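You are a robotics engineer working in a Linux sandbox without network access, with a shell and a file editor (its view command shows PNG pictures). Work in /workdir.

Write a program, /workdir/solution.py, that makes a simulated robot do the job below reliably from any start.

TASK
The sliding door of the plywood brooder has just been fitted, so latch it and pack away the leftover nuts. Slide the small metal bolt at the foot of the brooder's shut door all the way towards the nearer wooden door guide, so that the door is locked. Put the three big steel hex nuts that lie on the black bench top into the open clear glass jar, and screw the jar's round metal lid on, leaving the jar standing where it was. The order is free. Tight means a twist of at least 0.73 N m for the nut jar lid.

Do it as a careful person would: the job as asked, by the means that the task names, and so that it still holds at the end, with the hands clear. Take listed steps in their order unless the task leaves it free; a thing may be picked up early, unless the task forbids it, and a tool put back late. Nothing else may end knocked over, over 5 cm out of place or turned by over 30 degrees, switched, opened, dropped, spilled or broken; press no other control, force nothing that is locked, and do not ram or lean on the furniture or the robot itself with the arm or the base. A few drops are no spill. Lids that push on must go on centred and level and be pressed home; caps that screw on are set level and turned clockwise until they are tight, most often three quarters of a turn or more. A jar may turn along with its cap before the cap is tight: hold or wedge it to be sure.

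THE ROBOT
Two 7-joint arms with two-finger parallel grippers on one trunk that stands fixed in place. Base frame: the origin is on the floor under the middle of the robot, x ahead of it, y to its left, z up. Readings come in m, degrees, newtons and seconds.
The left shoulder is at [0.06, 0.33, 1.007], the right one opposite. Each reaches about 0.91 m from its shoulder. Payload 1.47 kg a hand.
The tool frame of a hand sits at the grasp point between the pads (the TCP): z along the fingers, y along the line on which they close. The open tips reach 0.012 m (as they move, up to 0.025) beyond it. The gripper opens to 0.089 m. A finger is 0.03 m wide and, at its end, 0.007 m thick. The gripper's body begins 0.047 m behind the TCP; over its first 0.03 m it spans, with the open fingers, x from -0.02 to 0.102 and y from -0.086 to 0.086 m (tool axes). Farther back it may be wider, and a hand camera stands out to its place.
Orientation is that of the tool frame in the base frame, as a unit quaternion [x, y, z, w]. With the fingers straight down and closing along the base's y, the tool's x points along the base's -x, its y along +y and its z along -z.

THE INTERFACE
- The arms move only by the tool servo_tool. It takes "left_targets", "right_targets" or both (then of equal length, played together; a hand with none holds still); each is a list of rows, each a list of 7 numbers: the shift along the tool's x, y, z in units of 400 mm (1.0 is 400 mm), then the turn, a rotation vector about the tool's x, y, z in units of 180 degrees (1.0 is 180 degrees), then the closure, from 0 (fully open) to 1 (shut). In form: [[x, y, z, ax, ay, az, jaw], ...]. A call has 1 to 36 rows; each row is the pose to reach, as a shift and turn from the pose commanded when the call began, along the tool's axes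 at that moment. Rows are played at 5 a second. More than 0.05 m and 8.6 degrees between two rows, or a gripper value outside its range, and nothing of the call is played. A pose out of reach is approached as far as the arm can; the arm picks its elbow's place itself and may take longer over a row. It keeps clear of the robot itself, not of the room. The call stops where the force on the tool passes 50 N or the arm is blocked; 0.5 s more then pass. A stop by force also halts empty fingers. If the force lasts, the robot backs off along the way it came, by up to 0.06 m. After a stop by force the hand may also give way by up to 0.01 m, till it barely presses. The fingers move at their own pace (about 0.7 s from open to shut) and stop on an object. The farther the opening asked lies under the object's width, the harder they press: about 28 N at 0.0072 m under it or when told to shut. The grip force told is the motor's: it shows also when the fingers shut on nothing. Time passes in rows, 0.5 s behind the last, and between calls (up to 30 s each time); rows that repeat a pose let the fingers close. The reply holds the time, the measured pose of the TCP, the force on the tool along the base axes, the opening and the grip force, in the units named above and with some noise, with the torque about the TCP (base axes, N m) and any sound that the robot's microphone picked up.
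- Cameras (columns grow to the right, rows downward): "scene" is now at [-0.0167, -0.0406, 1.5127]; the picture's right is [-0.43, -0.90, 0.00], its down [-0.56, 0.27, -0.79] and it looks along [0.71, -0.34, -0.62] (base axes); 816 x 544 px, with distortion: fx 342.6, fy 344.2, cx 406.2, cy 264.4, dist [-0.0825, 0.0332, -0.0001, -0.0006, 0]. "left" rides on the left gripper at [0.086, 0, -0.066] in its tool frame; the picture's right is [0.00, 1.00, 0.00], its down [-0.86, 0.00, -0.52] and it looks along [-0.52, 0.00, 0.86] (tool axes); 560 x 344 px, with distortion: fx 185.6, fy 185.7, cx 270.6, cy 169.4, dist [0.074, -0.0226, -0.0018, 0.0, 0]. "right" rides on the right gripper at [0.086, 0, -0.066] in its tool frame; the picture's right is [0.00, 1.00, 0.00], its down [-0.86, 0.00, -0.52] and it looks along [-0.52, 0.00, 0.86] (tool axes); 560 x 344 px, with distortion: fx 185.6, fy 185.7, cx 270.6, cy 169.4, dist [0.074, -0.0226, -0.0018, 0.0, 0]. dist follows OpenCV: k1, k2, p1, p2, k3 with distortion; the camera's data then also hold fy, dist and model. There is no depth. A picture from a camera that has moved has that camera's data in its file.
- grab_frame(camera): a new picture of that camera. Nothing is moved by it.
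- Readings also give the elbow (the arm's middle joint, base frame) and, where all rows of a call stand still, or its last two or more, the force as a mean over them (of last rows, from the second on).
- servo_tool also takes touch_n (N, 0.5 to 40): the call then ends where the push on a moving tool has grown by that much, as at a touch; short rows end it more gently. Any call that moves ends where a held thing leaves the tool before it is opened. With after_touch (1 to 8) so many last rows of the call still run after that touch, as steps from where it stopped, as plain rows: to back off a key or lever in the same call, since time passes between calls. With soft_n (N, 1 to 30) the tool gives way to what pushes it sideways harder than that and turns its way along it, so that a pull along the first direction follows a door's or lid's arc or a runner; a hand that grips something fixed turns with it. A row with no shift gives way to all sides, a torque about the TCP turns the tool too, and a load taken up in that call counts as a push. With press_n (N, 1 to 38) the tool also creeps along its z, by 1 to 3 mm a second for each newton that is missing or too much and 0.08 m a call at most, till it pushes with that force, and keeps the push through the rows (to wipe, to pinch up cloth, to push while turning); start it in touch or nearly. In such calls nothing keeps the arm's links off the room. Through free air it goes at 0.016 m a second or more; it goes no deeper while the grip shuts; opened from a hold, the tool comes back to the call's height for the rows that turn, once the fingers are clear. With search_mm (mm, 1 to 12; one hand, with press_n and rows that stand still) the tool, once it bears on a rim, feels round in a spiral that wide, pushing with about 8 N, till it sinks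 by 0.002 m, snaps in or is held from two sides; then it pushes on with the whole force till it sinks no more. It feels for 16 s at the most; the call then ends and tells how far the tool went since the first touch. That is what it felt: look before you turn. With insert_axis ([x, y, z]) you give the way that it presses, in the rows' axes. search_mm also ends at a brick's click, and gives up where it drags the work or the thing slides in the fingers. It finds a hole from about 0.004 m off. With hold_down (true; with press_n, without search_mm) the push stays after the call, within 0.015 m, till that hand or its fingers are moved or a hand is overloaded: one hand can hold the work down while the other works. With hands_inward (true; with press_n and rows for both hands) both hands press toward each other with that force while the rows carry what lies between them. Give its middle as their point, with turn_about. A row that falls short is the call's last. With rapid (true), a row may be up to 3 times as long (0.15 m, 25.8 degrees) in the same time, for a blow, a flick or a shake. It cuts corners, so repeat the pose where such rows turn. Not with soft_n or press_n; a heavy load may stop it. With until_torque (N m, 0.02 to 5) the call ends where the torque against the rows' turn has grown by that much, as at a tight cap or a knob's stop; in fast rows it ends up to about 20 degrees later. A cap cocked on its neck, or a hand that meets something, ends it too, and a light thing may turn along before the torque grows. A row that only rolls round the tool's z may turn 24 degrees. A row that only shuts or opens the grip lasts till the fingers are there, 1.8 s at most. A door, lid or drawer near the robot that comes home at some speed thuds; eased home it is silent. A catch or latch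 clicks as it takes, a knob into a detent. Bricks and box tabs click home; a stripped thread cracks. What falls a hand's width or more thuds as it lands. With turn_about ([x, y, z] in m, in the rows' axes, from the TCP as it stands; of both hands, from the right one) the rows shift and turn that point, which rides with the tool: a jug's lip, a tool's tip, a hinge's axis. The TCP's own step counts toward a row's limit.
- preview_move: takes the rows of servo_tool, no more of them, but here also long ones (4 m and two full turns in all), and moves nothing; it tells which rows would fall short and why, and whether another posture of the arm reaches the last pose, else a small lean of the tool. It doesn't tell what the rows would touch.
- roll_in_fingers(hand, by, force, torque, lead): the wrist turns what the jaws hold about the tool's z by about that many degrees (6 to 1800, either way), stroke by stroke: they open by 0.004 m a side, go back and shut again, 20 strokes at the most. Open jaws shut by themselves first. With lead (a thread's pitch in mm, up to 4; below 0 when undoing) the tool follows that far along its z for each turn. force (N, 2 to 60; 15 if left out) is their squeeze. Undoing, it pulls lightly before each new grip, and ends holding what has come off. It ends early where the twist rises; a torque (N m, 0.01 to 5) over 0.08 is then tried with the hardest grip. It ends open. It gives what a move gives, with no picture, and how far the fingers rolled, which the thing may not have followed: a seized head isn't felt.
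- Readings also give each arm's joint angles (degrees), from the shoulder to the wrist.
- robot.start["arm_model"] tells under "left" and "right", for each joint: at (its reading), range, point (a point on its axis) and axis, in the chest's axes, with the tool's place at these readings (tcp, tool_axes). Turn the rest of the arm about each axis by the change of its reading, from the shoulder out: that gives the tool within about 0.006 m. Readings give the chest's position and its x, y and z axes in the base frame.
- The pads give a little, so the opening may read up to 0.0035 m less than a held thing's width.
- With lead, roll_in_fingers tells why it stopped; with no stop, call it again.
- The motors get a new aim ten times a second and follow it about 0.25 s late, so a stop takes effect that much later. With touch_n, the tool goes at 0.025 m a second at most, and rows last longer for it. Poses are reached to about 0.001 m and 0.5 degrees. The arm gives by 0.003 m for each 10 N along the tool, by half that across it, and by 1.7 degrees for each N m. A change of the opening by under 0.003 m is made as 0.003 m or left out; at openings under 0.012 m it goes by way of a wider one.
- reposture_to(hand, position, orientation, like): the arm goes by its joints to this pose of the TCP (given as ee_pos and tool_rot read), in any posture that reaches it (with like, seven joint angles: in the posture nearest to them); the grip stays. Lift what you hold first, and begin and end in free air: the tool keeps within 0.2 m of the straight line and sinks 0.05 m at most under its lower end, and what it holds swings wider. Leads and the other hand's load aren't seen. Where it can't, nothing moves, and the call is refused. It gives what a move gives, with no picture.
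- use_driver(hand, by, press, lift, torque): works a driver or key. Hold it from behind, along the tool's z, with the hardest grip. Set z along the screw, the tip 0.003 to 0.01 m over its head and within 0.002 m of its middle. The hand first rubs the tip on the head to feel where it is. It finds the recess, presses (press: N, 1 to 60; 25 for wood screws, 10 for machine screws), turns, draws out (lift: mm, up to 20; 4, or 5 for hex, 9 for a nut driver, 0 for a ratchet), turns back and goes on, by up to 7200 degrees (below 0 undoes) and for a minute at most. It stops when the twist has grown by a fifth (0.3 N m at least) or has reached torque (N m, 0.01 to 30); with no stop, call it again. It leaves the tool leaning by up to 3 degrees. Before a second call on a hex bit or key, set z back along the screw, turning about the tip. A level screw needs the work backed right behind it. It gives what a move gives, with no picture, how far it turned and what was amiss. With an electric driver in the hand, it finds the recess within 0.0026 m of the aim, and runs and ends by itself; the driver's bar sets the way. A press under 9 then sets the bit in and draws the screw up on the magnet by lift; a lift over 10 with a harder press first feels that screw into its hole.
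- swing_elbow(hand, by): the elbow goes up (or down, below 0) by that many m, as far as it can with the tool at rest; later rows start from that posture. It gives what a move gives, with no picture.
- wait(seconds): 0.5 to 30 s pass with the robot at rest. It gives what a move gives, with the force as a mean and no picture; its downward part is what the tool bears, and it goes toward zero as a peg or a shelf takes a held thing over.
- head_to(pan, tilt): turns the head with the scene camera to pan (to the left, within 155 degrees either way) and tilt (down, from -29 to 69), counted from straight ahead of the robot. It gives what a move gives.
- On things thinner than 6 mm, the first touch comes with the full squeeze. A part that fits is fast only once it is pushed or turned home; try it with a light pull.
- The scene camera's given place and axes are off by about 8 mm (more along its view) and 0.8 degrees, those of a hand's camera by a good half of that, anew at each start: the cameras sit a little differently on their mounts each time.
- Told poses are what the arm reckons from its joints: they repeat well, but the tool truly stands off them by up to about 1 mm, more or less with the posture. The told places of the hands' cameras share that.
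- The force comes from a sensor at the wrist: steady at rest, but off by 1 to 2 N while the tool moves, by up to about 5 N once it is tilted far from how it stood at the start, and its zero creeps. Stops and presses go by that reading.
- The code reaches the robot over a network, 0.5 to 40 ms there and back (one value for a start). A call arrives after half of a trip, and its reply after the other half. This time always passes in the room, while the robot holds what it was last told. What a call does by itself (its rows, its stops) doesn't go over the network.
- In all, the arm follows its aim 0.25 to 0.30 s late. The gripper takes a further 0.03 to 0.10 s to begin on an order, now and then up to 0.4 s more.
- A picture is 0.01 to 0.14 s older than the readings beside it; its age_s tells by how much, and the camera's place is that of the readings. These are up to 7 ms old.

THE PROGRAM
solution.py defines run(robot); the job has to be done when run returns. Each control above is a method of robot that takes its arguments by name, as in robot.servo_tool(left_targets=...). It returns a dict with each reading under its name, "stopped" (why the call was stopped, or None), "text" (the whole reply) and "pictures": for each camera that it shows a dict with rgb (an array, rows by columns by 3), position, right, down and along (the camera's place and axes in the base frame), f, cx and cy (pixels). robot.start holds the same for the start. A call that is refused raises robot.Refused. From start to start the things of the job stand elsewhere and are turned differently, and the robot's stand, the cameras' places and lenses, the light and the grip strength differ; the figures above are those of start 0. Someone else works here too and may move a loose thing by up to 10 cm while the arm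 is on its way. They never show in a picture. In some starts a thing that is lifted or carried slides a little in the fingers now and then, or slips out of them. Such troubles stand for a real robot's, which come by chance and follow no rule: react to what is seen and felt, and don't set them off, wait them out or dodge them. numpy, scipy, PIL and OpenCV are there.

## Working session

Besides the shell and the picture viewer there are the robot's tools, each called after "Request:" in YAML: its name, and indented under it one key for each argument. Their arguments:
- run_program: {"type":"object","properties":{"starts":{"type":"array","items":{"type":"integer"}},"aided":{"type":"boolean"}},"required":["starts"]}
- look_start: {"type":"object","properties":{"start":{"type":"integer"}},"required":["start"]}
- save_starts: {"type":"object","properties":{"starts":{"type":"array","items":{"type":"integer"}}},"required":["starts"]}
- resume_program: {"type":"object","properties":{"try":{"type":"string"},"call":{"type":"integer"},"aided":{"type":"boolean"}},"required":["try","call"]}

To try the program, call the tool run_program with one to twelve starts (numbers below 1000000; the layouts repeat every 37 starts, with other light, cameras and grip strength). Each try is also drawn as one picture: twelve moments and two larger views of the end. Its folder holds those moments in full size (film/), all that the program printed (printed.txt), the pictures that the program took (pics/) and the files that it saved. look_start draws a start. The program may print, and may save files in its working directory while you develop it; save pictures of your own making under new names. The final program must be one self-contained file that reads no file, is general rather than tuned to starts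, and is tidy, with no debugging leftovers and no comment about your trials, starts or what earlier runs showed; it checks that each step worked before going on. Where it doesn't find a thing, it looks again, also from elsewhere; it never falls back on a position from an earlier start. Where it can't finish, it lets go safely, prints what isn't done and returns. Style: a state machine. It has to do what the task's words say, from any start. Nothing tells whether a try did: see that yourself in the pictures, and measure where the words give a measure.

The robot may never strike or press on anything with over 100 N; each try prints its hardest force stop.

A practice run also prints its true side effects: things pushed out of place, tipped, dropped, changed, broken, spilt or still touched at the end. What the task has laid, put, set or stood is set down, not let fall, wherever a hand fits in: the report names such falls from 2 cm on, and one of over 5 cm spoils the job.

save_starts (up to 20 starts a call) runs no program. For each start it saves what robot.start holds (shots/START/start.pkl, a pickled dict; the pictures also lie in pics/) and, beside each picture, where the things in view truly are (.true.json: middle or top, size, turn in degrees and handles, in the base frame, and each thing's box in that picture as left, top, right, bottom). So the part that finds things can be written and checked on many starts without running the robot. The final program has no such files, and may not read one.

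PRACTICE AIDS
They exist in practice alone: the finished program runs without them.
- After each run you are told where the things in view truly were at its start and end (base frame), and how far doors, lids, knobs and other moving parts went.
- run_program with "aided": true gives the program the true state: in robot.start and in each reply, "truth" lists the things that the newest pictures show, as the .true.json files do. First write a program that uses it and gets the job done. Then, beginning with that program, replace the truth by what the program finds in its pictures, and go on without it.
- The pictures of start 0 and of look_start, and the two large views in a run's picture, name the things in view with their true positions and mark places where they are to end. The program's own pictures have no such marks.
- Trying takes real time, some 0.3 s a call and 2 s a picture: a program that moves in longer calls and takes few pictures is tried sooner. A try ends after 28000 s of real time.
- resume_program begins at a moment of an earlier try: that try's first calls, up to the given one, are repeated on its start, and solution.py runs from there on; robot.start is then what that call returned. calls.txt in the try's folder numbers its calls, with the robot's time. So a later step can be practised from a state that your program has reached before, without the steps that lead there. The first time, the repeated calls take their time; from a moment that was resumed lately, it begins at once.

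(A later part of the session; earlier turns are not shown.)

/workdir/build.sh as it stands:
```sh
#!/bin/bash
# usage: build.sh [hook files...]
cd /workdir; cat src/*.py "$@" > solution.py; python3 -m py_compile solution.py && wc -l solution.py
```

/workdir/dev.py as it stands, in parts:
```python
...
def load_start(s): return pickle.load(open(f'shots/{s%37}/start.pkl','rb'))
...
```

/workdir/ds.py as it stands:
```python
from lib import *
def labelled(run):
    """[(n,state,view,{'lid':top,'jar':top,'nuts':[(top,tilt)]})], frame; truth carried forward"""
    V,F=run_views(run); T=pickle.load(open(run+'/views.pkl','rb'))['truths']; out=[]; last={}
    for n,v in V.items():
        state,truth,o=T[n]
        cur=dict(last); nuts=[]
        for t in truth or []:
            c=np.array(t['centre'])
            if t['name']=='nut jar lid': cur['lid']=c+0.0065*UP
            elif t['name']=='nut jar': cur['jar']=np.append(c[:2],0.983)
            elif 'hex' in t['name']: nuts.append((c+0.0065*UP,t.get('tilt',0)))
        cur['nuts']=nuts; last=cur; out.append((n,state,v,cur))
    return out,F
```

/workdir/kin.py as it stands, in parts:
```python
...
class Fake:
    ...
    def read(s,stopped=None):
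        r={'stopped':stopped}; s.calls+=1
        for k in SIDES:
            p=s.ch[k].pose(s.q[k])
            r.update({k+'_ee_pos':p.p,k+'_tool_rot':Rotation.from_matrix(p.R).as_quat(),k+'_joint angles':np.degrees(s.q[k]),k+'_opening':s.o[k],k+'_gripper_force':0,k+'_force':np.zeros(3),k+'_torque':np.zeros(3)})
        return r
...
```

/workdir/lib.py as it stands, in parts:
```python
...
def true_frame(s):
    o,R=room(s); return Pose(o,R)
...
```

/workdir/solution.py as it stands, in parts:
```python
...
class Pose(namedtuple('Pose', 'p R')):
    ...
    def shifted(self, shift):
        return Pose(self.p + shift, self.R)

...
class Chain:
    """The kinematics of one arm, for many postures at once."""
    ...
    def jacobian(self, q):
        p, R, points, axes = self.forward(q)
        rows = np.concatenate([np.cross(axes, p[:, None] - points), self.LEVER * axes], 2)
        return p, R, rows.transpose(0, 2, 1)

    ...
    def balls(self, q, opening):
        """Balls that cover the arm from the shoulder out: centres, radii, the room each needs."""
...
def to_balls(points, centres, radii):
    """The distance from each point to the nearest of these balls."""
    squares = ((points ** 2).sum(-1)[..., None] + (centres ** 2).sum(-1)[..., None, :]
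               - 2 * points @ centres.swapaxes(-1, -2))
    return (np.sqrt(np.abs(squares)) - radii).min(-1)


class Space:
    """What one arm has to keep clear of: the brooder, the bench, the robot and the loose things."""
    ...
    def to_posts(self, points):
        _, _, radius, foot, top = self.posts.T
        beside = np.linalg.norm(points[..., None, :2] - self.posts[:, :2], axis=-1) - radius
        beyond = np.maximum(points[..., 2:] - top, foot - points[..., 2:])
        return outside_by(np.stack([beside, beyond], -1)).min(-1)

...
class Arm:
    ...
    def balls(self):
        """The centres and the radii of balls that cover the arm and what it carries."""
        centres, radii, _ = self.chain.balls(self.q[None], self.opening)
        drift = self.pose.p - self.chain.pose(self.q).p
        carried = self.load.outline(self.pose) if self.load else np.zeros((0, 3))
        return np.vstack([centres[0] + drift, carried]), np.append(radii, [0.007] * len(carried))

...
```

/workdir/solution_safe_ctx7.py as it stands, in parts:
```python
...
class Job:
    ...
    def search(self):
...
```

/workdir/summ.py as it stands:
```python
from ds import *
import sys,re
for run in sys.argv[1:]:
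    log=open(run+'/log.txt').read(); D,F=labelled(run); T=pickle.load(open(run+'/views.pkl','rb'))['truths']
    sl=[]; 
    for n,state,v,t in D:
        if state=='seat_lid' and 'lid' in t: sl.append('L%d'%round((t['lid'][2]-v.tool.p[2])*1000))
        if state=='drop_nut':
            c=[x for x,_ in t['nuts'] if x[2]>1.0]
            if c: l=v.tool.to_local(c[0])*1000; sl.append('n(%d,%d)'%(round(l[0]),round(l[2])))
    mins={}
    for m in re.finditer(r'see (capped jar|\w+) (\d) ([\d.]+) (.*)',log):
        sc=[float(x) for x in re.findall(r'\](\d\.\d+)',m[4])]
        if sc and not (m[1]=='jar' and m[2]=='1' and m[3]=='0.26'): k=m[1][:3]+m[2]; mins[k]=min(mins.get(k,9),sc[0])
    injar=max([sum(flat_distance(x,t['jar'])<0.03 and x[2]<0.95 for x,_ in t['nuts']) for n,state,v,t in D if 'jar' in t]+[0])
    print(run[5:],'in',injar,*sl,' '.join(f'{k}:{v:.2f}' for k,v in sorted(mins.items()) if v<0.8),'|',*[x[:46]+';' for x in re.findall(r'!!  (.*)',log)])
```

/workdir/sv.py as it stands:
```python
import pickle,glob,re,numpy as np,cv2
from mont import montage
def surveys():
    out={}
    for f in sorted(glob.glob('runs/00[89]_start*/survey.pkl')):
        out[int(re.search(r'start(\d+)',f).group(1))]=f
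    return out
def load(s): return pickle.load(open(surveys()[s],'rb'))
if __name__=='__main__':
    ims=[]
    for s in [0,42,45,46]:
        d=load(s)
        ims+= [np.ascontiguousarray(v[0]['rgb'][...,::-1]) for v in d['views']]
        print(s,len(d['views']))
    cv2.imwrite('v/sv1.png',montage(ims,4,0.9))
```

```bash
cd /workdir; grep -B9 -A1 "did not reach" runs/036_start3001/log.txt | cut -c1-150; python3 summ.py runs/036*; grep "see capped" runs/036_start3005/log.txt | cut -c1-80; python3 - <<'E'
from lib import *
st=load_start(4); ch=Chain(st,'right')
import re
for run in ('runs/036_start3001','runs/032_start2002'):
  for l in open(run+'/log.txt'):
    m=re.match(r'   dev (\d+) ease \S+ \[(.*?)\]',l)
    if m:
        q=np.radians([float(x) for x in m[2].split()]); sp=Space(ch,0.08,true_frame(4).shifted([5,5,0]),[],(np.array([[9.,9,9]]),np.array([0.01])))
        c,r,room=ch.balls(q[None],0.08)
        own=(to_balls(c,c[:,:4],r[:4])-r)[0,9:].min(); trunk=(sp.to_posts(c)-r)[0,4:].min()
        if int(m[1])>5: print(m[1],m[2],'own %.3f trunk %.3f'%(own,trunk),'sv %.3f'%np.linalg.svd(ch.jacobian(q[None])[2],compute_uv=False)[0,-1])
E
```

```text
  #1 t4 servo l n9  [-0.0114 0.8341 1.2002] F [-0.3 -0.3 -0.1] Tz 0.00 o0.0889 g0  
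== calibrate #1 t4 worker right
   plan cost 1.03 route 3 az 90 lean 20
  #2 t6 repos r n0  [-0.1458 0.1373 1.3306] F [-0.3 0.1 0.3] Tz 0.00 o0.0889 g0  
   dev 0 ease 1.96 [18 -43 -20 82 -22 126 -130] 
  #3 t8 repos r n0  [-0.3860 0.1191 1.3921] F [-0.5 -0.3 0.4] Tz 0.03 o0.0889 g0  
   dev 2 ease 1.33 [-30 -43 -20 64 -28 131 -121] 
  #4 t10 repos r n0  [-0.1837 0.1195 1.4788] F [-0.9 0.2 1.1] Tz 0.03 o0.0889 g0  
   dev 78 ease 1.75 [17 -63 -12 86 -27 92 -113] [-78 22 -10 -2 70 8 -48]
!!  the right arm did not reach the posture asked
== recover #4 t10 worker right
036_start3001 in 3 n(1,14) n(0,15) n(1,15) L-7  | the right arm did not reach the posture asked; the right hand was stopped in row 5 (right han;
036_start3005 in 3 n(1,14) n(1,14) n(-1,15) L-8 cap3:0.74 jar3:0.70 | the brooder is not clearly seen; the right hand was stopped in row 6 (right han;
   see capped jar 3 0.26 [-0.0029 0.2317 0.9900]0.91
   see capped jar 1 0.012 [-0.0035 0.2313 0.9900]0.98
   see capped jar 1 0.012 [-0.0035 0.2312 0.9900]0.98
   see capped jar 3 0.26 [-0.0025 0.2324 0.9900]0.74
78 17 -63 -12 86 -27 92 -113 own 0.248 trunk 0.245 sv 0.090
8 137 -11 -70 79 -40 105 -107 own 0.251 trunk 0.128 sv 0.035
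8 152 23 -164 66 -11 81 -23 own 0.266 trunk 0.114 sv 0.059
9 141 21 -156 106 -7 121 22 own 0.173 trunk 0.126 sv 0.125
33 46 55 -137 69 42 168 115 own 0.137 trunk 0.206 sv 0.084
```

```bash
cd /workdir && python3 - <<'E'
import glob,re,numpy as np
first,later,nut1,fp=[],[],[],[]
for run in sorted(glob.glob('runs/02[678]_start*')+glob.glob('runs/03[2346]_start*')):
    log=open(run+'/log.txt').read()
    J=[[float(x) for x in re.findall(r'\](\d\.\d+)',m)] for m in re.findall(r'see jar 3 0.26(.*)',log)]
    first.append((J[0][0] if J[0] else 0,run[5:])); later+=[(j[0] if j else 0,run[5:]) for j in J[1:]]; fp+=[(j[1],run[5:]) for j in J if len(j)>1]
    m=re.search(r'see nut 3 0.26(.*)',log); nut1.append((sorted([float(x) for x in re.findall(r'\](\d\.\d+)',m[1])])[::-1][:4][2:],run[5:]))
print('first',sorted(first)[:6]); print('later',sorted(later)[:6]); print('second candidates',sorted(fp)[-4:]); print('3rd nut',sorted(nut1)[:6])
E
```

```text
first [(0.64, '026_start149'), (0.69, '028_start181'), (0.73, '026_start154'), (0.75, '027_start166'), (0.75, '033_start1'), (0.79, '033_start14')]
later [(0.47, '028_start181'), (0.56, '026_start149'), (0.58, '027_start170'), (0.58, '028_start183'), (0.61, '028_start174'), (0.61, '028_start180')]
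second candidates []
3rd nut [([0.64], '026_start152'), ([0.71], '026_start153'), ([0.74], '026_start151'), ([0.74], '032_start2002'), ([0.75], '027_start166'), ([0.76], '026_start156')]
```

```bash
cd /workdir && ./build.sh && grep -c "truth\|pickle\|open(" solution.py; awk 'length>100' solution.py | wc -l; md5sum solution.py; cp solution.py solution_safe_ctx7.py
```

```text
1541 solution.py
0
0
1eff0af96344aca61ff59678a9a72414  solution.py
```

Request:
run_program:
  starts: [3012,3013,3014,3015,3016,3017,3018,3019,3020,3021,3022,3023]

```text
start 3012: the program ran to its end; ended at 368 s after 185 calls; force stops 0; side effects: none; picture: runs/037_start3012/film.png
truly, at the start (base frame, m): brooder door bolt middle [0.697, -0.112, 0.916], slid to 0.022 (shut 0.0, open 0.022); m-sixteen hex nut middle [0.652, 0.044, 0.886], turned -135.0 degrees; nut jar middle [0.532, 0.051, 0.931], turned -135.0 degrees; m-sixteen hex nut middle [0.709, 0.101, 0.886], turned -135.0 degrees; m-sixteen hex nut middle [0.567, -0.055, 0.886], turned -135.0 degrees; nut jar lid middle [0.631, 0.15, 0.886], turned -135.0 degrees
truly, at the end (base frame, m): brooder door bolt middle [0.682, -0.127, 0.916], slid to -0.0 (shut 0.0, open 0.022); m-sixteen hex nut middle [0.524, 0.066, 0.899], turned -110.0 degrees; nut jar middle [0.532, 0.05, 0.931], turned -146.0 degrees; m-sixteen hex nut middle [0.546, 0.057, 0.899], turned 179.0 degrees; m-sixteen hex nut middle [0.538, 0.035, 0.89], turned -157.0 degrees; nut jar lid middle [0.532, 0.05, 0.981], turned -45.0 degrees; brooder door middle [0.76, -0.077, 1.038], slid to -0.0 (shut 0.0, open 0.25); vice jaw middle [0.592, 0.268, 0.821], slid to 0.096 (shut 0.0, open 0.1); vice handle middle [0.576, 0.284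, 0.747], turned to 4320.0 degrees (shut 0.0, open 4500.0)
truly, parts that move: brooder door bolt slides from 0 (shut) to 22 (open) mm: 22 at the start, -0 to 22 on the way, -0 at the end; brooder door slides from 0 (shut) to 250 (open) mm: -0 at the start, -0 to -0 on the way, -0 at the end; vice jaw slides from 0 (shut) to 100 (open) mm: 96 at the start, 96 to 96 on the way, 96 at the end; vice handle turns from 0 (shut) to 4500 (open) degrees: 4320 at the start, 4320 to 4320 on the way, 4320 at the end
SEAT_LID: the lid did not sink onto the neck
Done: door latched, nuts in the jar, lid tightened to 0.99 N m.

start 3013: the program ran to its end; ended at 372 s after 184 calls; force stops 0; side effects: none; picture: runs/037_start3013/film.png
truly, at the start (base frame, m): brooder door bolt middle [0.671, -0.201, 0.916], slid to 0.022 (shut 0.0, open 0.022); m-sixteen hex nut middle [0.625, -0.045, 0.886], turned -135.0 degrees; nut jar middle [0.505, -0.038, 0.931], turned -135.0 degrees; m-sixteen hex nut middle [0.682, 0.011, 0.886], turned -135.0 degrees; m-sixteen hex nut middle [0.54, -0.144, 0.886], turned -135.0 degrees; nut jar lid middle [0.604, 0.061, 0.886], turned -135.0 degrees; vice jaw middle [0.521, 0.268, 0.821], slid to 0.096 (shut 0.0, open 0.1)
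truly, at the end (base frame, m): brooder door bolt middle [0.655, -0.216, 0.916], slid to -0.0 (shut 0.0, open 0.022); m-sixteen hex nut middle [0.505, -0.039, 0.916], turned -135.0 degrees; nut jar middle [0.505, -0.038, 0.931], turned -135.0 degrees; m-sixteen hex nut middle [0.509, -0.038, 0.903], turned -133.0 degrees; m-sixteen hex nut middle [0.506, -0.036, 0.89], turned -146.0 degrees; nut jar lid middle [0.505, -0.038, 0.981], turned -32.0 degrees; brooder door middle [0.733, -0.166, 1.038], slid to -0.0 (shut 0.0, open 0.25); vice jaw middle [0.521, 0.268, 0.821], slid to 0.096 (shut 0.0, open 0.1)
truly, parts that move: brooder door bolt slides from 0 (shut) to 22 (open) mm: 22 at the start, -0 to 22 on the way, -0 at the end; vice jaw slides from 0 (shut) to 100 (open) mm: 96 at the start, 96 to 96 on the way, 96 at the end; brooder door slides from 0 (shut) to 250 (open) mm: -0 at the start, -0 to -0 on the way, -0 at the end; vice handle turns from 0 (shut) to 4500 (open) degrees: 4320 at the start, 4320 to 4320 on the way, 4320 at the end
FETCH_NUT: the right hand was stopped in row 5 (right hand): the held thing left the tool; the commanded pose is now the measured one
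FETCH_NUT: the nut is not seen where it was
Done: door latched, nuts in the jar, lid tightened to 0.97 N m.

start 3014: the program ran to its end; ended at 357 s after 174 calls; force stops 0; side effects: none; picture: runs/037_start3014/film.png
truly, at the start (base frame, m): brooder door bolt middle [0.741, -0.271, 0.916], slid to 0.022 (shut 0.0, open 0.022); m-sixteen hex nut middle [0.695, -0.115, 0.886], turned -135.0 degrees; nut jar middle [0.575, -0.108, 0.931], turned -135.0 degrees; m-sixteen hex nut middle [0.752, -0.059, 0.886], turned -135.0 degrees; m-sixteen hex nut middle [0.61, -0.214, 0.886], turned -135.0 degrees
truly, at the end (base frame, m): brooder door bolt middle [0.725, -0.286, 0.916], slid to 0.0 (shut 0.0, open 0.022); m-sixteen hex nut middle [0.572, -0.11, 0.903], turned -138.0 degrees; nut jar middle [0.573, -0.11, 0.931], turned -136.0 degrees; m-sixteen hex nut middle [0.563, -0.097, 0.89], turned -165.0 degrees; m-sixteen hex nut middle [0.581, -0.124, 0.89], turned -105.0 degrees; nut jar lid middle [0.573, -0.11, 0.981], turned -121.0 degrees; brooder door middle [0.803, -0.236, 1.038], slid to -0.0 (shut 0.0, open 0.25); vice jaw middle [0.592, 0.197, 0.821], slid to 0.096 (shut 0.0, open 0.1)
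truly, parts that move: brooder door bolt slides from 0 (shut) to 22 (open) mm: 22 at the start, -0 to 22 on the way, 0 at the end; brooder door slides from 0 (shut) to 250 (open) mm: -0 at the start, -0 to -0 on the way, -0 at the end; vice jaw slides from 0 (shut) to 100 (open) mm: 96 at the start, 96 to 96 on the way, 96 at the end; vice handle turns from 0 (shut) to 4500 (open) degrees: 4320 at the start, 4320 to 4320 on the way, 4320 at the end
FETCH_NUT: the right hand was stopped in row 9 (right hand): the held thing left the tool; the commanded pose is now the measured one
Done: door latched, nuts in the jar, lid tightened to 0.96 N m.

start 3015: the program ran to its end; ended at 295 s after 145 calls; force stops 0; side effects: none; picture: runs/037_start3015/film.png
truly, at the start (base frame, m): brooder door bolt middle [0.702, -0.177, 0.916], slid to 0.022 (shut 0.0, open 0.022); m-sixteen hex nut middle [0.657, -0.022, 0.886], turned -135.0 degrees; nut jar middle [0.537, -0.015, 0.931], turned -135.0 degrees; m-sixteen hex nut middle [0.713, 0.035, 0.886], turned -135.0 degrees; m-sixteen hex nut middle [0.572, -0.121, 0.886], turned -135.0 degrees; nut jar lid middle [0.636, 0.084, 0.886], turned -135.0 degrees
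truly, at the end (base frame, m): brooder door bolt middle [0.687, -0.193, 0.916], slid to -0.0 (shut 0.0, open 0.022); m-sixteen hex nut middle [0.522, -0.01, 0.89], turned -148.0 degrees; nut jar middle [0.536, -0.016, 0.931], turned -135.0 degrees; m-sixteen hex nut middle [0.527, -0.035, 0.899], turned 70.0 degrees; m-sixteen hex nut middle [0.551, -0.02, 0.89], turned -177.0 degrees; nut jar lid middle [0.536, -0.016, 0.981], turned -33.0 degrees; brooder door middle [0.765, -0.143, 1.038], slid to -0.0 (shut 0.0, open 0.25); vice jaw middle [0.592, 0.197, 0.821], slid to 0.096 (shut 0.0, open 0.1); vice handle middle [0.576, 0.213, 0.747], turned to 4320.0 degrees (shut 0.0, open 4500.0)
truly, parts that move: brooder door bolt slides from 0 (shut) to 22 (open) mm: 22 at the start, -0 to 22 on the way, -0 at the end; brooder door slides from 0 (shut) to 250 (open) mm: -0 at the start, -0 to -0 on the way, -0 at the end; vice jaw slides from 0 (shut) to 100 (open) mm: 96 at the start, 96 to 96 on the way, 96 at the end; vice handle turns from 0 (shut) to 4500 (open) degrees: 4320 at the start, 4320 to 4320 on the way, 4320 at the end
Done: door latched, nuts in the jar, lid tightened to 0.96 N m.

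start 3016: the program ran to its end; ended at 294 s after 143 calls; force stops 0; side effects: none; picture: runs/037_start3016/film.png
truly, at the start (base frame, m): brooder door bolt middle [0.794, -0.324, 0.916], slid to 0.022 (shut 0.0, open 0.022); m-sixteen hex nut middle [0.749, -0.169, 0.886], turned -135.0 degrees; nut jar middle [0.629, -0.162, 0.931], turned -135.0 degrees; m-sixteen hex nut middle [0.805, -0.112, 0.886], turned -135.0 degrees; m-sixteen hex nut middle [0.65, -0.254, 0.886], turned -135.0 degrees
truly, at the end (base frame, m): brooder door bolt middle [0.779, -0.34, 0.916], slid to -0.0 (shut 0.0, open 0.022); m-sixteen hex nut middle [0.62, -0.145, 0.89], turned -92.0 degrees; nut jar middle [0.627, -0.16, 0.931], turned -136.0 degrees; m-sixteen hex nut middle [0.611, -0.161, 0.903], turned -31.0 degrees; m-sixteen hex nut middle [0.639, -0.172, 0.89], turned -136.0 degrees; nut jar lid middle [0.627, -0.16, 0.981], turned -34.0 degrees; brooder door middle [0.857, -0.29, 1.038], slid to -0.0 (shut 0.0, open 0.25); vice jaw middle [0.627, 0.162, 0.821], slid to 0.096 (shut 0.0, open 0.1)
truly, parts that move: brooder door bolt slides from 0 (shut) to 22 (open) mm: 22 at the start, -0 to 22 on the way, -0 at the end; brooder door slides from 0 (shut) to 250 (open) mm: -0 at the start, -0 to -0 on the way, -0 at the end; vice jaw slides from 0 (shut) to 100 (open) mm: 96 at the start, 96 to 96 on the way, 96 at the end; vice handle turns from 0 (shut) to 4500 (open) degrees: 4320 at the start, 4320 to 4320 on the way, 4320 at the end
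Done: door latched, nuts in the jar, lid tightened to 0.98 N m.

start 3017: the program ran to its end; ended at 306 s after 148 calls; force stops 0; side effects: none; picture: runs/037_start3017/film.png
truly, at the start (base frame, m): brooder door bolt middle [0.67, -0.2, 0.916], slid to 0.022 (shut 0.0, open 0.022); m-sixteen hex nut middle [0.624, -0.044, 0.886], turned -135.0 degrees; nut jar middle [0.504, -0.037, 0.931], turned -135.0 degrees; m-sixteen hex nut middle [0.681, 0.012, 0.886], turned -135.0 degrees; m-sixteen hex nut middle [0.54, -0.143, 0.886], turned -135.0 degrees; brooder door middle [0.733, -0.165, 1.038], slid to -0.0 (shut 0.0, open 0.25)
truly, at the end (base frame, m): brooder door bolt middle [0.654, -0.216, 0.916], slid to -0.0 (shut 0.0, open 0.022); m-sixteen hex nut middle [0.519, -0.04, 0.898], turned -141.0 degrees; nut jar middle [0.505, -0.038, 0.931], turned -136.0 degrees; m-sixteen hex nut middle [0.499, -0.059, 0.899], turned -178.0 degrees; m-sixteen hex nut middle [0.5, -0.022, 0.89], turned -121.0 degrees; nut jar lid middle [0.505, -0.038, 0.981], turned -33.0 degrees; brooder door middle [0.733, -0.165, 1.038], slid to -0.0 (shut 0.0, open 0.25); vice jaw middle [0.521, 0.268, 0.821], slid to 0.096 (shut 0.0, open 0.1)
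truly, parts that move: brooder door bolt slides from 0 (shut) to 22 (open) mm: 22 at the start, -0 to 22 on the way, -0 at the end; brooder door slides from 0 (shut) to 250 (open) mm: -0 at the start, -0 to -0 on the way, -0 at the end; vice jaw slides from 0 (shut) to 100 (open) mm: 96 at the start, 96 to 96 on the way, 96 at the end; vice handle turns from 0 (shut) to 4500 (open) degrees: 4320 at the start, 4320 to 4320 on the way, 4320 at the end
Done: door latched, nuts in the jar, lid tightened to 0.96 N m.

start 3018: the program ran to its end; ended at 378 s after 198 calls; force stops 0; side effects: none; picture: runs/037_start3018/film.png
truly, at the start (base frame, m): brooder door bolt middle [0.583, -0.113, 0.916], slid to 0.022 (shut 0.0, open 0.022); m-sixteen hex nut middle [0.537, 0.043, 0.886], turned -135.0 degrees; nut jar middle [0.417, 0.05, 0.931], turned -135.0 degrees; m-sixteen hex nut middle [0.594, 0.099, 0.886], turned -135.0 degrees; m-sixteen hex nut middle [0.453, -0.056, 0.886], turned -135.0 degrees; brooder door middle [0.646, -0.078, 1.038], slid to -0.0 (shut 0.0, open 0.25); nut jar lid middle [0.516, 0.149, 0.886], turned -135.0 degrees; wire mesh cover middle [0.787, -0.238, 1.201], turned -135.0 degrees
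truly, at the end (base frame, m): brooder door bolt middle [0.567, -0.129, 0.916], slid to -0.0 (shut 0.0, open 0.022); m-sixteen hex nut middle [0.406, 0.036, 0.89], turned 111.0 degrees; nut jar middle [0.416, 0.047, 0.931], turned -148.0 degrees; m-sixteen hex nut middle [0.43, 0.05, 0.903], turned -142.0 degrees; m-sixteen hex nut middle [0.425, 0.061, 0.89], turned -159.0 degrees; nut jar lid middle [0.416, 0.047, 0.981], turned -53.0 degrees; brooder door middle [0.646, -0.078, 1.038], slid to -0.0 (shut 0.0, open 0.25); vice jaw middle [0.521, 0.268, 0.821], slid to 0.096 (shut 0.0, open 0.1); vice handle middle [0.505, 0.284, 0.747], turned to 4320.0 degrees (shut 0.0, open 4500.0)
truly, parts that move: brooder door bolt slides from 0 (shut) to 22 (open) mm: 22 at the start, -0 to 22 on the way, -0 at the end; brooder door slides from 0 (shut) to 250 (open) mm: -0 at the start, -0 to -0 on the way, -0 at the end; vice jaw slides from 0 (shut) to 100 (open) mm: 96 at the start, 96 to 96 on the way, 96 at the end; vice handle turns from 0 (shut) to 4500 (open) degrees: 4320 at the start, 4320 to 4320 on the way, 4320 at the end
FETCH_NUT: the left hand was stopped in row 9 (left hand): the held thing left the tool; the commanded pose is now the measured one
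Done: door latched, nuts in the jar, lid tightened to 0.83 N m.

start 3019: the program ran to its end; ended at 303 s after 148 calls; force stops 0; side effects: none; picture: runs/037_start3019/film.png
truly, at the start (base frame, m): brooder door bolt middle [0.729, -0.117, 0.916], slid to 0.022 (shut 0.0, open 0.022); m-sixteen hex nut middle [0.683, 0.038, 0.886], turned -135.0 degrees; nut jar middle [0.563, 0.045, 0.931], turned -135.0 degrees; m-sixteen hex nut middle [0.74, 0.095, 0.886], turned -135.0 degrees; m-sixteen hex nut middle [0.598, -0.061, 0.886], turned -135.0 degrees
truly, at the end (base frame, m): brooder door bolt middle [0.713, -0.133, 0.916], slid to -0.0 (shut 0.0, open 0.022); m-sixteen hex nut middle [0.556, 0.062, 0.903], turned -141.0 degrees; nut jar middle [0.564, 0.047, 0.931], turned -135.0 degrees; m-sixteen hex nut middle [0.572, 0.033, 0.89], turned 120.0 degrees; m-sixteen hex nut middle [0.554, 0.06, 0.89], turned -140.0 degrees; nut jar lid middle [0.564, 0.047, 0.981], turned -30.0 degrees; brooder door middle [0.791, -0.083, 1.038], slid to -0.0 (shut 0.0, open 0.25); vice jaw middle [0.592, 0.338, 0.821], slid to 0.096 (shut 0.0, open 0.1)
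truly, parts that move: brooder door bolt slides from 0 (shut) to 22 (open) mm: 22 at the start, -0 to 22 on the way, -0 at the end; brooder door slides from 0 (shut) to 250 (open) mm: -0 at the start, -0 to -0 on the way, -0 at the end; vice jaw slides from 0 (shut) to 100 (open) mm: 96 at the start, 96 to 96 on the way, 96 at the end; vice handle turns from 0 (shut) to 4500 (open) degrees: 4320 at the start, 4320 to 4320 on the way, 4320 at the end
Done: door latched, nuts in the jar, lid tightened to 0.95 N m.

start 3020: the program ran to its end; ended at 290 s after 136 calls; force stops 0; side effects: none; picture: runs/037_start3020/film.png
truly, at the start (base frame, m): brooder door bolt middle [0.736, -0.124, 0.916], slid to 0.022 (shut 0.0, open 0.022); m-sixteen hex nut middle [0.69, 0.031, 0.886], turned -135.0 degrees; nut jar middle [0.57, 0.038, 0.931], turned -135.0 degrees; m-sixteen hex nut middle [0.747, 0.088, 0.886], turned -135.0 degrees; m-sixteen hex nut middle [0.605, -0.068, 0.886], turned -135.0 degrees
truly, at the end (base frame, m): brooder door bolt middle [0.72, -0.14, 0.916], slid to -0.0 (shut 0.0, open 0.022); m-sixteen hex nut middle [0.556, 0.037, 0.89], turned -17.0 degrees; nut jar middle [0.57, 0.04, 0.931], turned -135.0 degrees; m-sixteen hex nut middle [0.568, 0.052, 0.903], turned -140.0 degrees; m-sixteen hex nut middle [0.585, 0.045, 0.89], turned -137.0 degrees; nut jar lid middle [0.57, 0.04, 0.981], turned -34.0 degrees; brooder door middle [0.798, -0.089, 1.038], slid to -0.0 (shut 0.0, open 0.25); vice jaw middle [0.592, 0.339, 0.821], slid to 0.096 (shut 0.0, open 0.1)
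truly, parts that move: brooder door bolt slides from 0 (shut) to 22 (open) mm: 22 at the start, -0 to 22 on the way, -0 at the end; brooder door slides from 0 (shut) to 250 (open) mm: -0 at the start, -0 to -0 on the way, -0 at the end; vice jaw slides from 0 (shut) to 100 (open) mm: 96 at the start, 96 to 96 on the way, 96 at the end; vice handle turns from 0 (shut) to 4500 (open) degrees: 4320 at the start, 4320 to 4320 on the way, 4320 at the end
Done: door latched, nuts in the jar, lid tightened to 0.98 N m.

start 3021: the program ran to its end; ended at 309 s after 154 calls; force stops 0; side effects: none; picture: runs/037_start3021/film.png
truly, at the start (base frame, m): brooder door bolt middle [0.68, -0.281, 0.916], slid to 0.022 (shut 0.0, open 0.022); m-sixteen hex nut middle [0.634, -0.125, 0.886], turned -135.0 degrees; nut jar middle [0.514, -0.118, 0.931], turned -135.0 degrees; m-sixteen hex nut middle [0.691, -0.068, 0.886], turned -135.0 degrees; m-sixteen hex nut middle [0.549, -0.224, 0.886], turned -135.0 degrees; brooder door middle [0.742, -0.246, 1.038], slid to -0.0 (shut 0.0, open 0.25); nut jar lid middle [0.613, -0.019, 0.886], turned -135.0 degrees; vice jaw middle [0.557, 0.162, 0.821], slid to 0.096 (shut 0.0, open 0.1)
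truly, at the end (base frame, m): brooder door bolt middle [0.664, -0.296, 0.916], slid to -0.0 (shut 0.0, open 0.022); m-sixteen hex nut middle [0.508, -0.117, 0.916], turned -134.0 degrees; nut jar middle [0.516, -0.118, 0.931], turned -135.0 degrees; m-sixteen hex nut middle [0.506, -0.12, 0.903], turned -134.0 degrees; m-sixteen hex nut middle [0.516, -0.12, 0.89], turned -134.0 degrees; nut jar lid middle [0.516, -0.118, 0.981], turned -32.0 degrees; brooder door middle [0.742, -0.246, 1.038], slid to -0.0 (shut 0.0, open 0.25); vice jaw middle [0.557, 0.162, 0.821], slid to 0.096 (shut 0.0, open 0.1)
truly, parts that move: brooder door bolt slides from 0 (shut) to 22 (open) mm: 22 at the start, -0 to 22 on the way, -0 at the end; brooder door slides from 0 (shut) to 250 (open) mm: -0 at the start, -0 to -0 on the way, -0 at the end; vice jaw slides from 0 (shut) to 100 (open) mm: 96 at the start, 96 to 96 on the way, 96 at the end; vice handle turns from 0 (shut) to 4500 (open) degrees: 4320 at the start, 4320 to 4320 on the way, 4320 at the end
Done: door latched, nuts in the jar, lid tightened to 0.97 N m.

start 3022: the program ran to its end; ended at 321 s after 161 calls; force stops 0; side effects: none; picture: runs/037_start3022/film.png
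truly, at the start (base frame, m): brooder door bolt middle [0.661, -0.219, 0.916], slid to 0.022 (shut 0.0, open 0.022); m-sixteen hex nut middle [0.615, -0.064, 0.886], turned -135.0 degrees; nut jar middle [0.495, -0.056, 0.931], turned -135.0 degrees; m-sixteen hex nut middle [0.672, -0.007, 0.886], turned -135.0 degrees; m-sixteen hex nut middle [0.53, -0.163, 0.886], turned -135.0 degrees; brooder door middle [0.723, -0.184, 1.038], slid to -0.0 (shut 0.0, open 0.25)
truly, at the end (base frame, m): brooder door bolt middle [0.645, -0.235, 0.916], slid to -0.0 (shut 0.0, open 0.022); m-sixteen hex nut middle [0.504, -0.04, 0.912], turned 139.0 degrees; nut jar middle [0.494, -0.056, 0.931], turned -163.0 degrees; m-sixteen hex nut middle [0.481, -0.063, 0.896], turned -171.0 degrees; m-sixteen hex nut middle [0.51, -0.049, 0.89], turned 93.0 degrees; nut jar lid middle [0.494, -0.056, 0.981], turned -67.0 degrees; brooder door middle [0.723, -0.184, 1.038], slid to -0.0 (shut 0.0, open 0.25); vice jaw middle [0.557, 0.162, 0.821], slid to 0.096 (shut 0.0, open 0.1); vice handle middle [0.54, 0.178, 0.747], turned to 4320.0 degrees (shut 0.0, open 4500.0)
truly, parts that move: brooder door bolt slides from 0 (shut) to 22 (open) mm: 22 at the start, -0 to 22 on the way, -0 at the end; brooder door slides from 0 (shut) to 250 (open) mm: -0 at the start, -0 to -0 on the way, -0 at the end; vice jaw slides from 0 (shut) to 100 (open) mm: 96 at the start, 96 to 96 on the way, 96 at the end; vice handle turns from 0 (shut) to 4500 (open) degrees: 4320 at the start, 4320 to 4320 on the way, 4320 at the end
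Done: door latched, nuts in the jar, lid tightened to 0.91 N m.

start 3023: the program ran to its end; ended at 686 s after 382 calls; force stops 0; side effects: none; picture: runs/037_start3023/film.png
truly, at the start (base frame, m): brooder door bolt middle [0.771, -0.23, 0.916], slid to 0.022 (shut 0.0, open 0.022); m-sixteen hex nut middle [0.726, -0.075, 0.886], turned -135.0 degrees; nut jar middle [0.605, -0.068, 0.931], turned -135.0 degrees; m-sixteen hex nut middle [0.782, -0.018, 0.886], turned -135.0 degrees; m-sixteen hex nut middle [0.641, -0.174, 0.886], turned -135.0 degrees
truly, at the end (base frame, m): brooder door bolt middle [0.755, -0.246, 0.916], slid to 0.0 (shut 0.0, open 0.022); m-sixteen hex nut middle [0.604, -0.073, 0.899], turned 106.0 degrees; nut jar middle [0.598, -0.059, 0.931], turned 170.0 degrees; m-sixteen hex nut middle [0.579, -0.057, 0.9], turned -106.0 degrees; m-sixteen hex nut middle [0.616, -0.054, 0.9], turned 124.0 degrees; nut jar lid middle [0.598, -0.059, 0.981], turned -92.0 degrees; brooder door middle [0.834, -0.196, 1.038], slid to -0.0 (shut 0.0, open 0.25); vice jaw middle [0.627, 0.233, 0.821], slid to 0.096 (shut 0.0, open 0.1)
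truly, parts that move: brooder door bolt slides from 0 (shut) to 22 (open) mm: 22 at the start, -0 to 22 on the way, 0 at the end; brooder door slides from 0 (shut) to 250 (open) mm: -0 at the start, -0 to -0 on the way, -0 at the end; vice jaw slides from 0 (shut) to 100 (open) mm: 96 at the start, 96 to 96 on the way, 96 at the end; vice handle turns from 0 (shut) to 4500 (open) degrees: 4320 at the start, 4320 to 4320 on the way, 4320 at the end
TIGHTEN_LID: the fingers slip at a twist of 0.77 N m
TIGHTEN_LID: the fingers slip at a twist of 0.77 N m
TIGHTEN_LID: the fingers slip at a twist of 0.78 N m
TIGHTEN_LID: the fingers slip at a twist of 0.79 N m
Done: door latched, nuts in the jar, lid tightened to 0.79 N m.
```

View /workdir/runs/037_start3023/film.png

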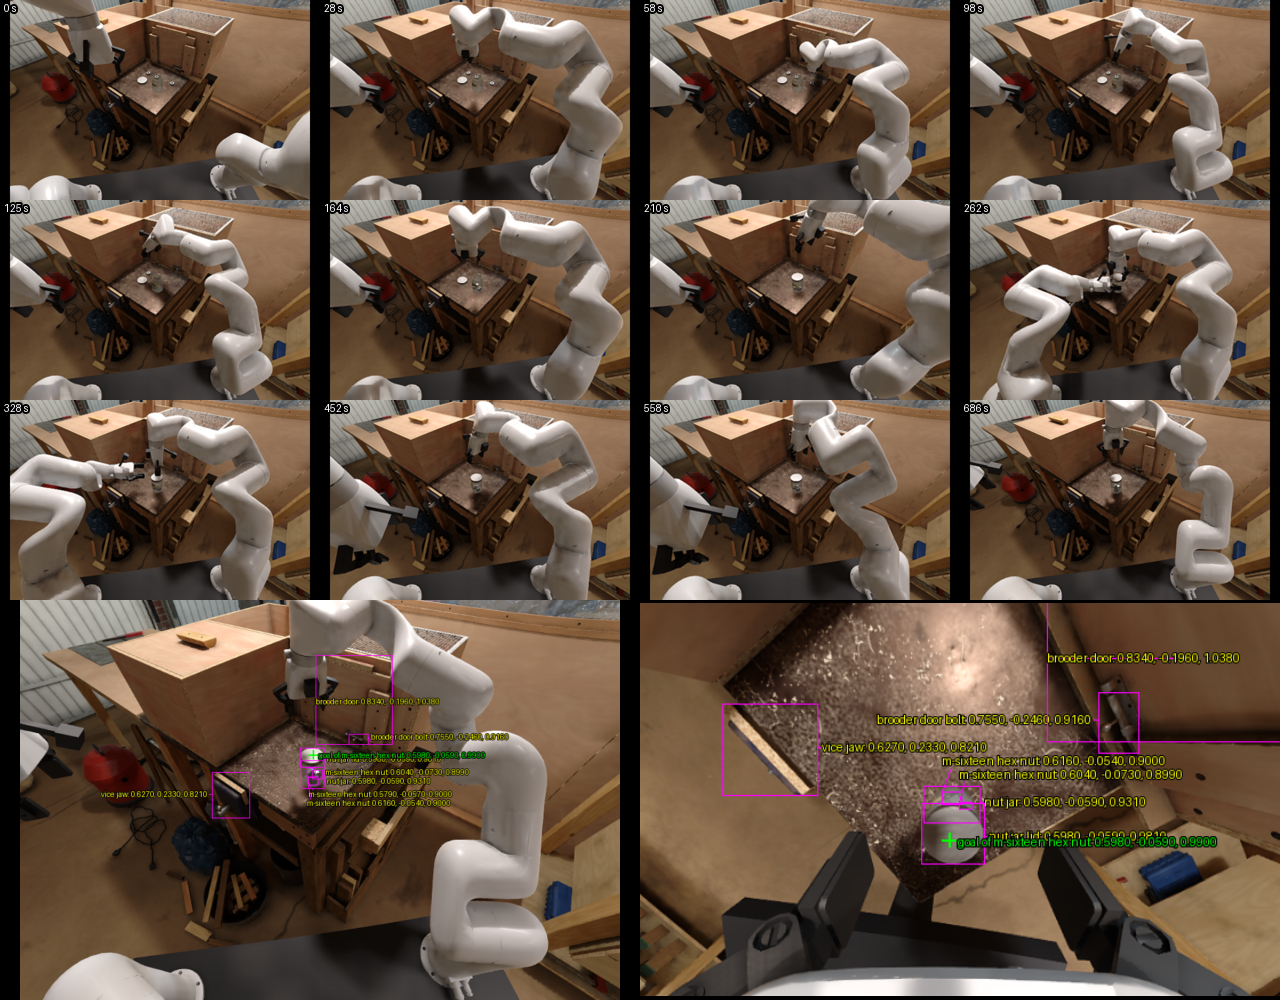

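```bash
cd /workdir; md5sum solution.py
```

```text
1eff0af96344aca61ff59678a9a72414  solution.py
```

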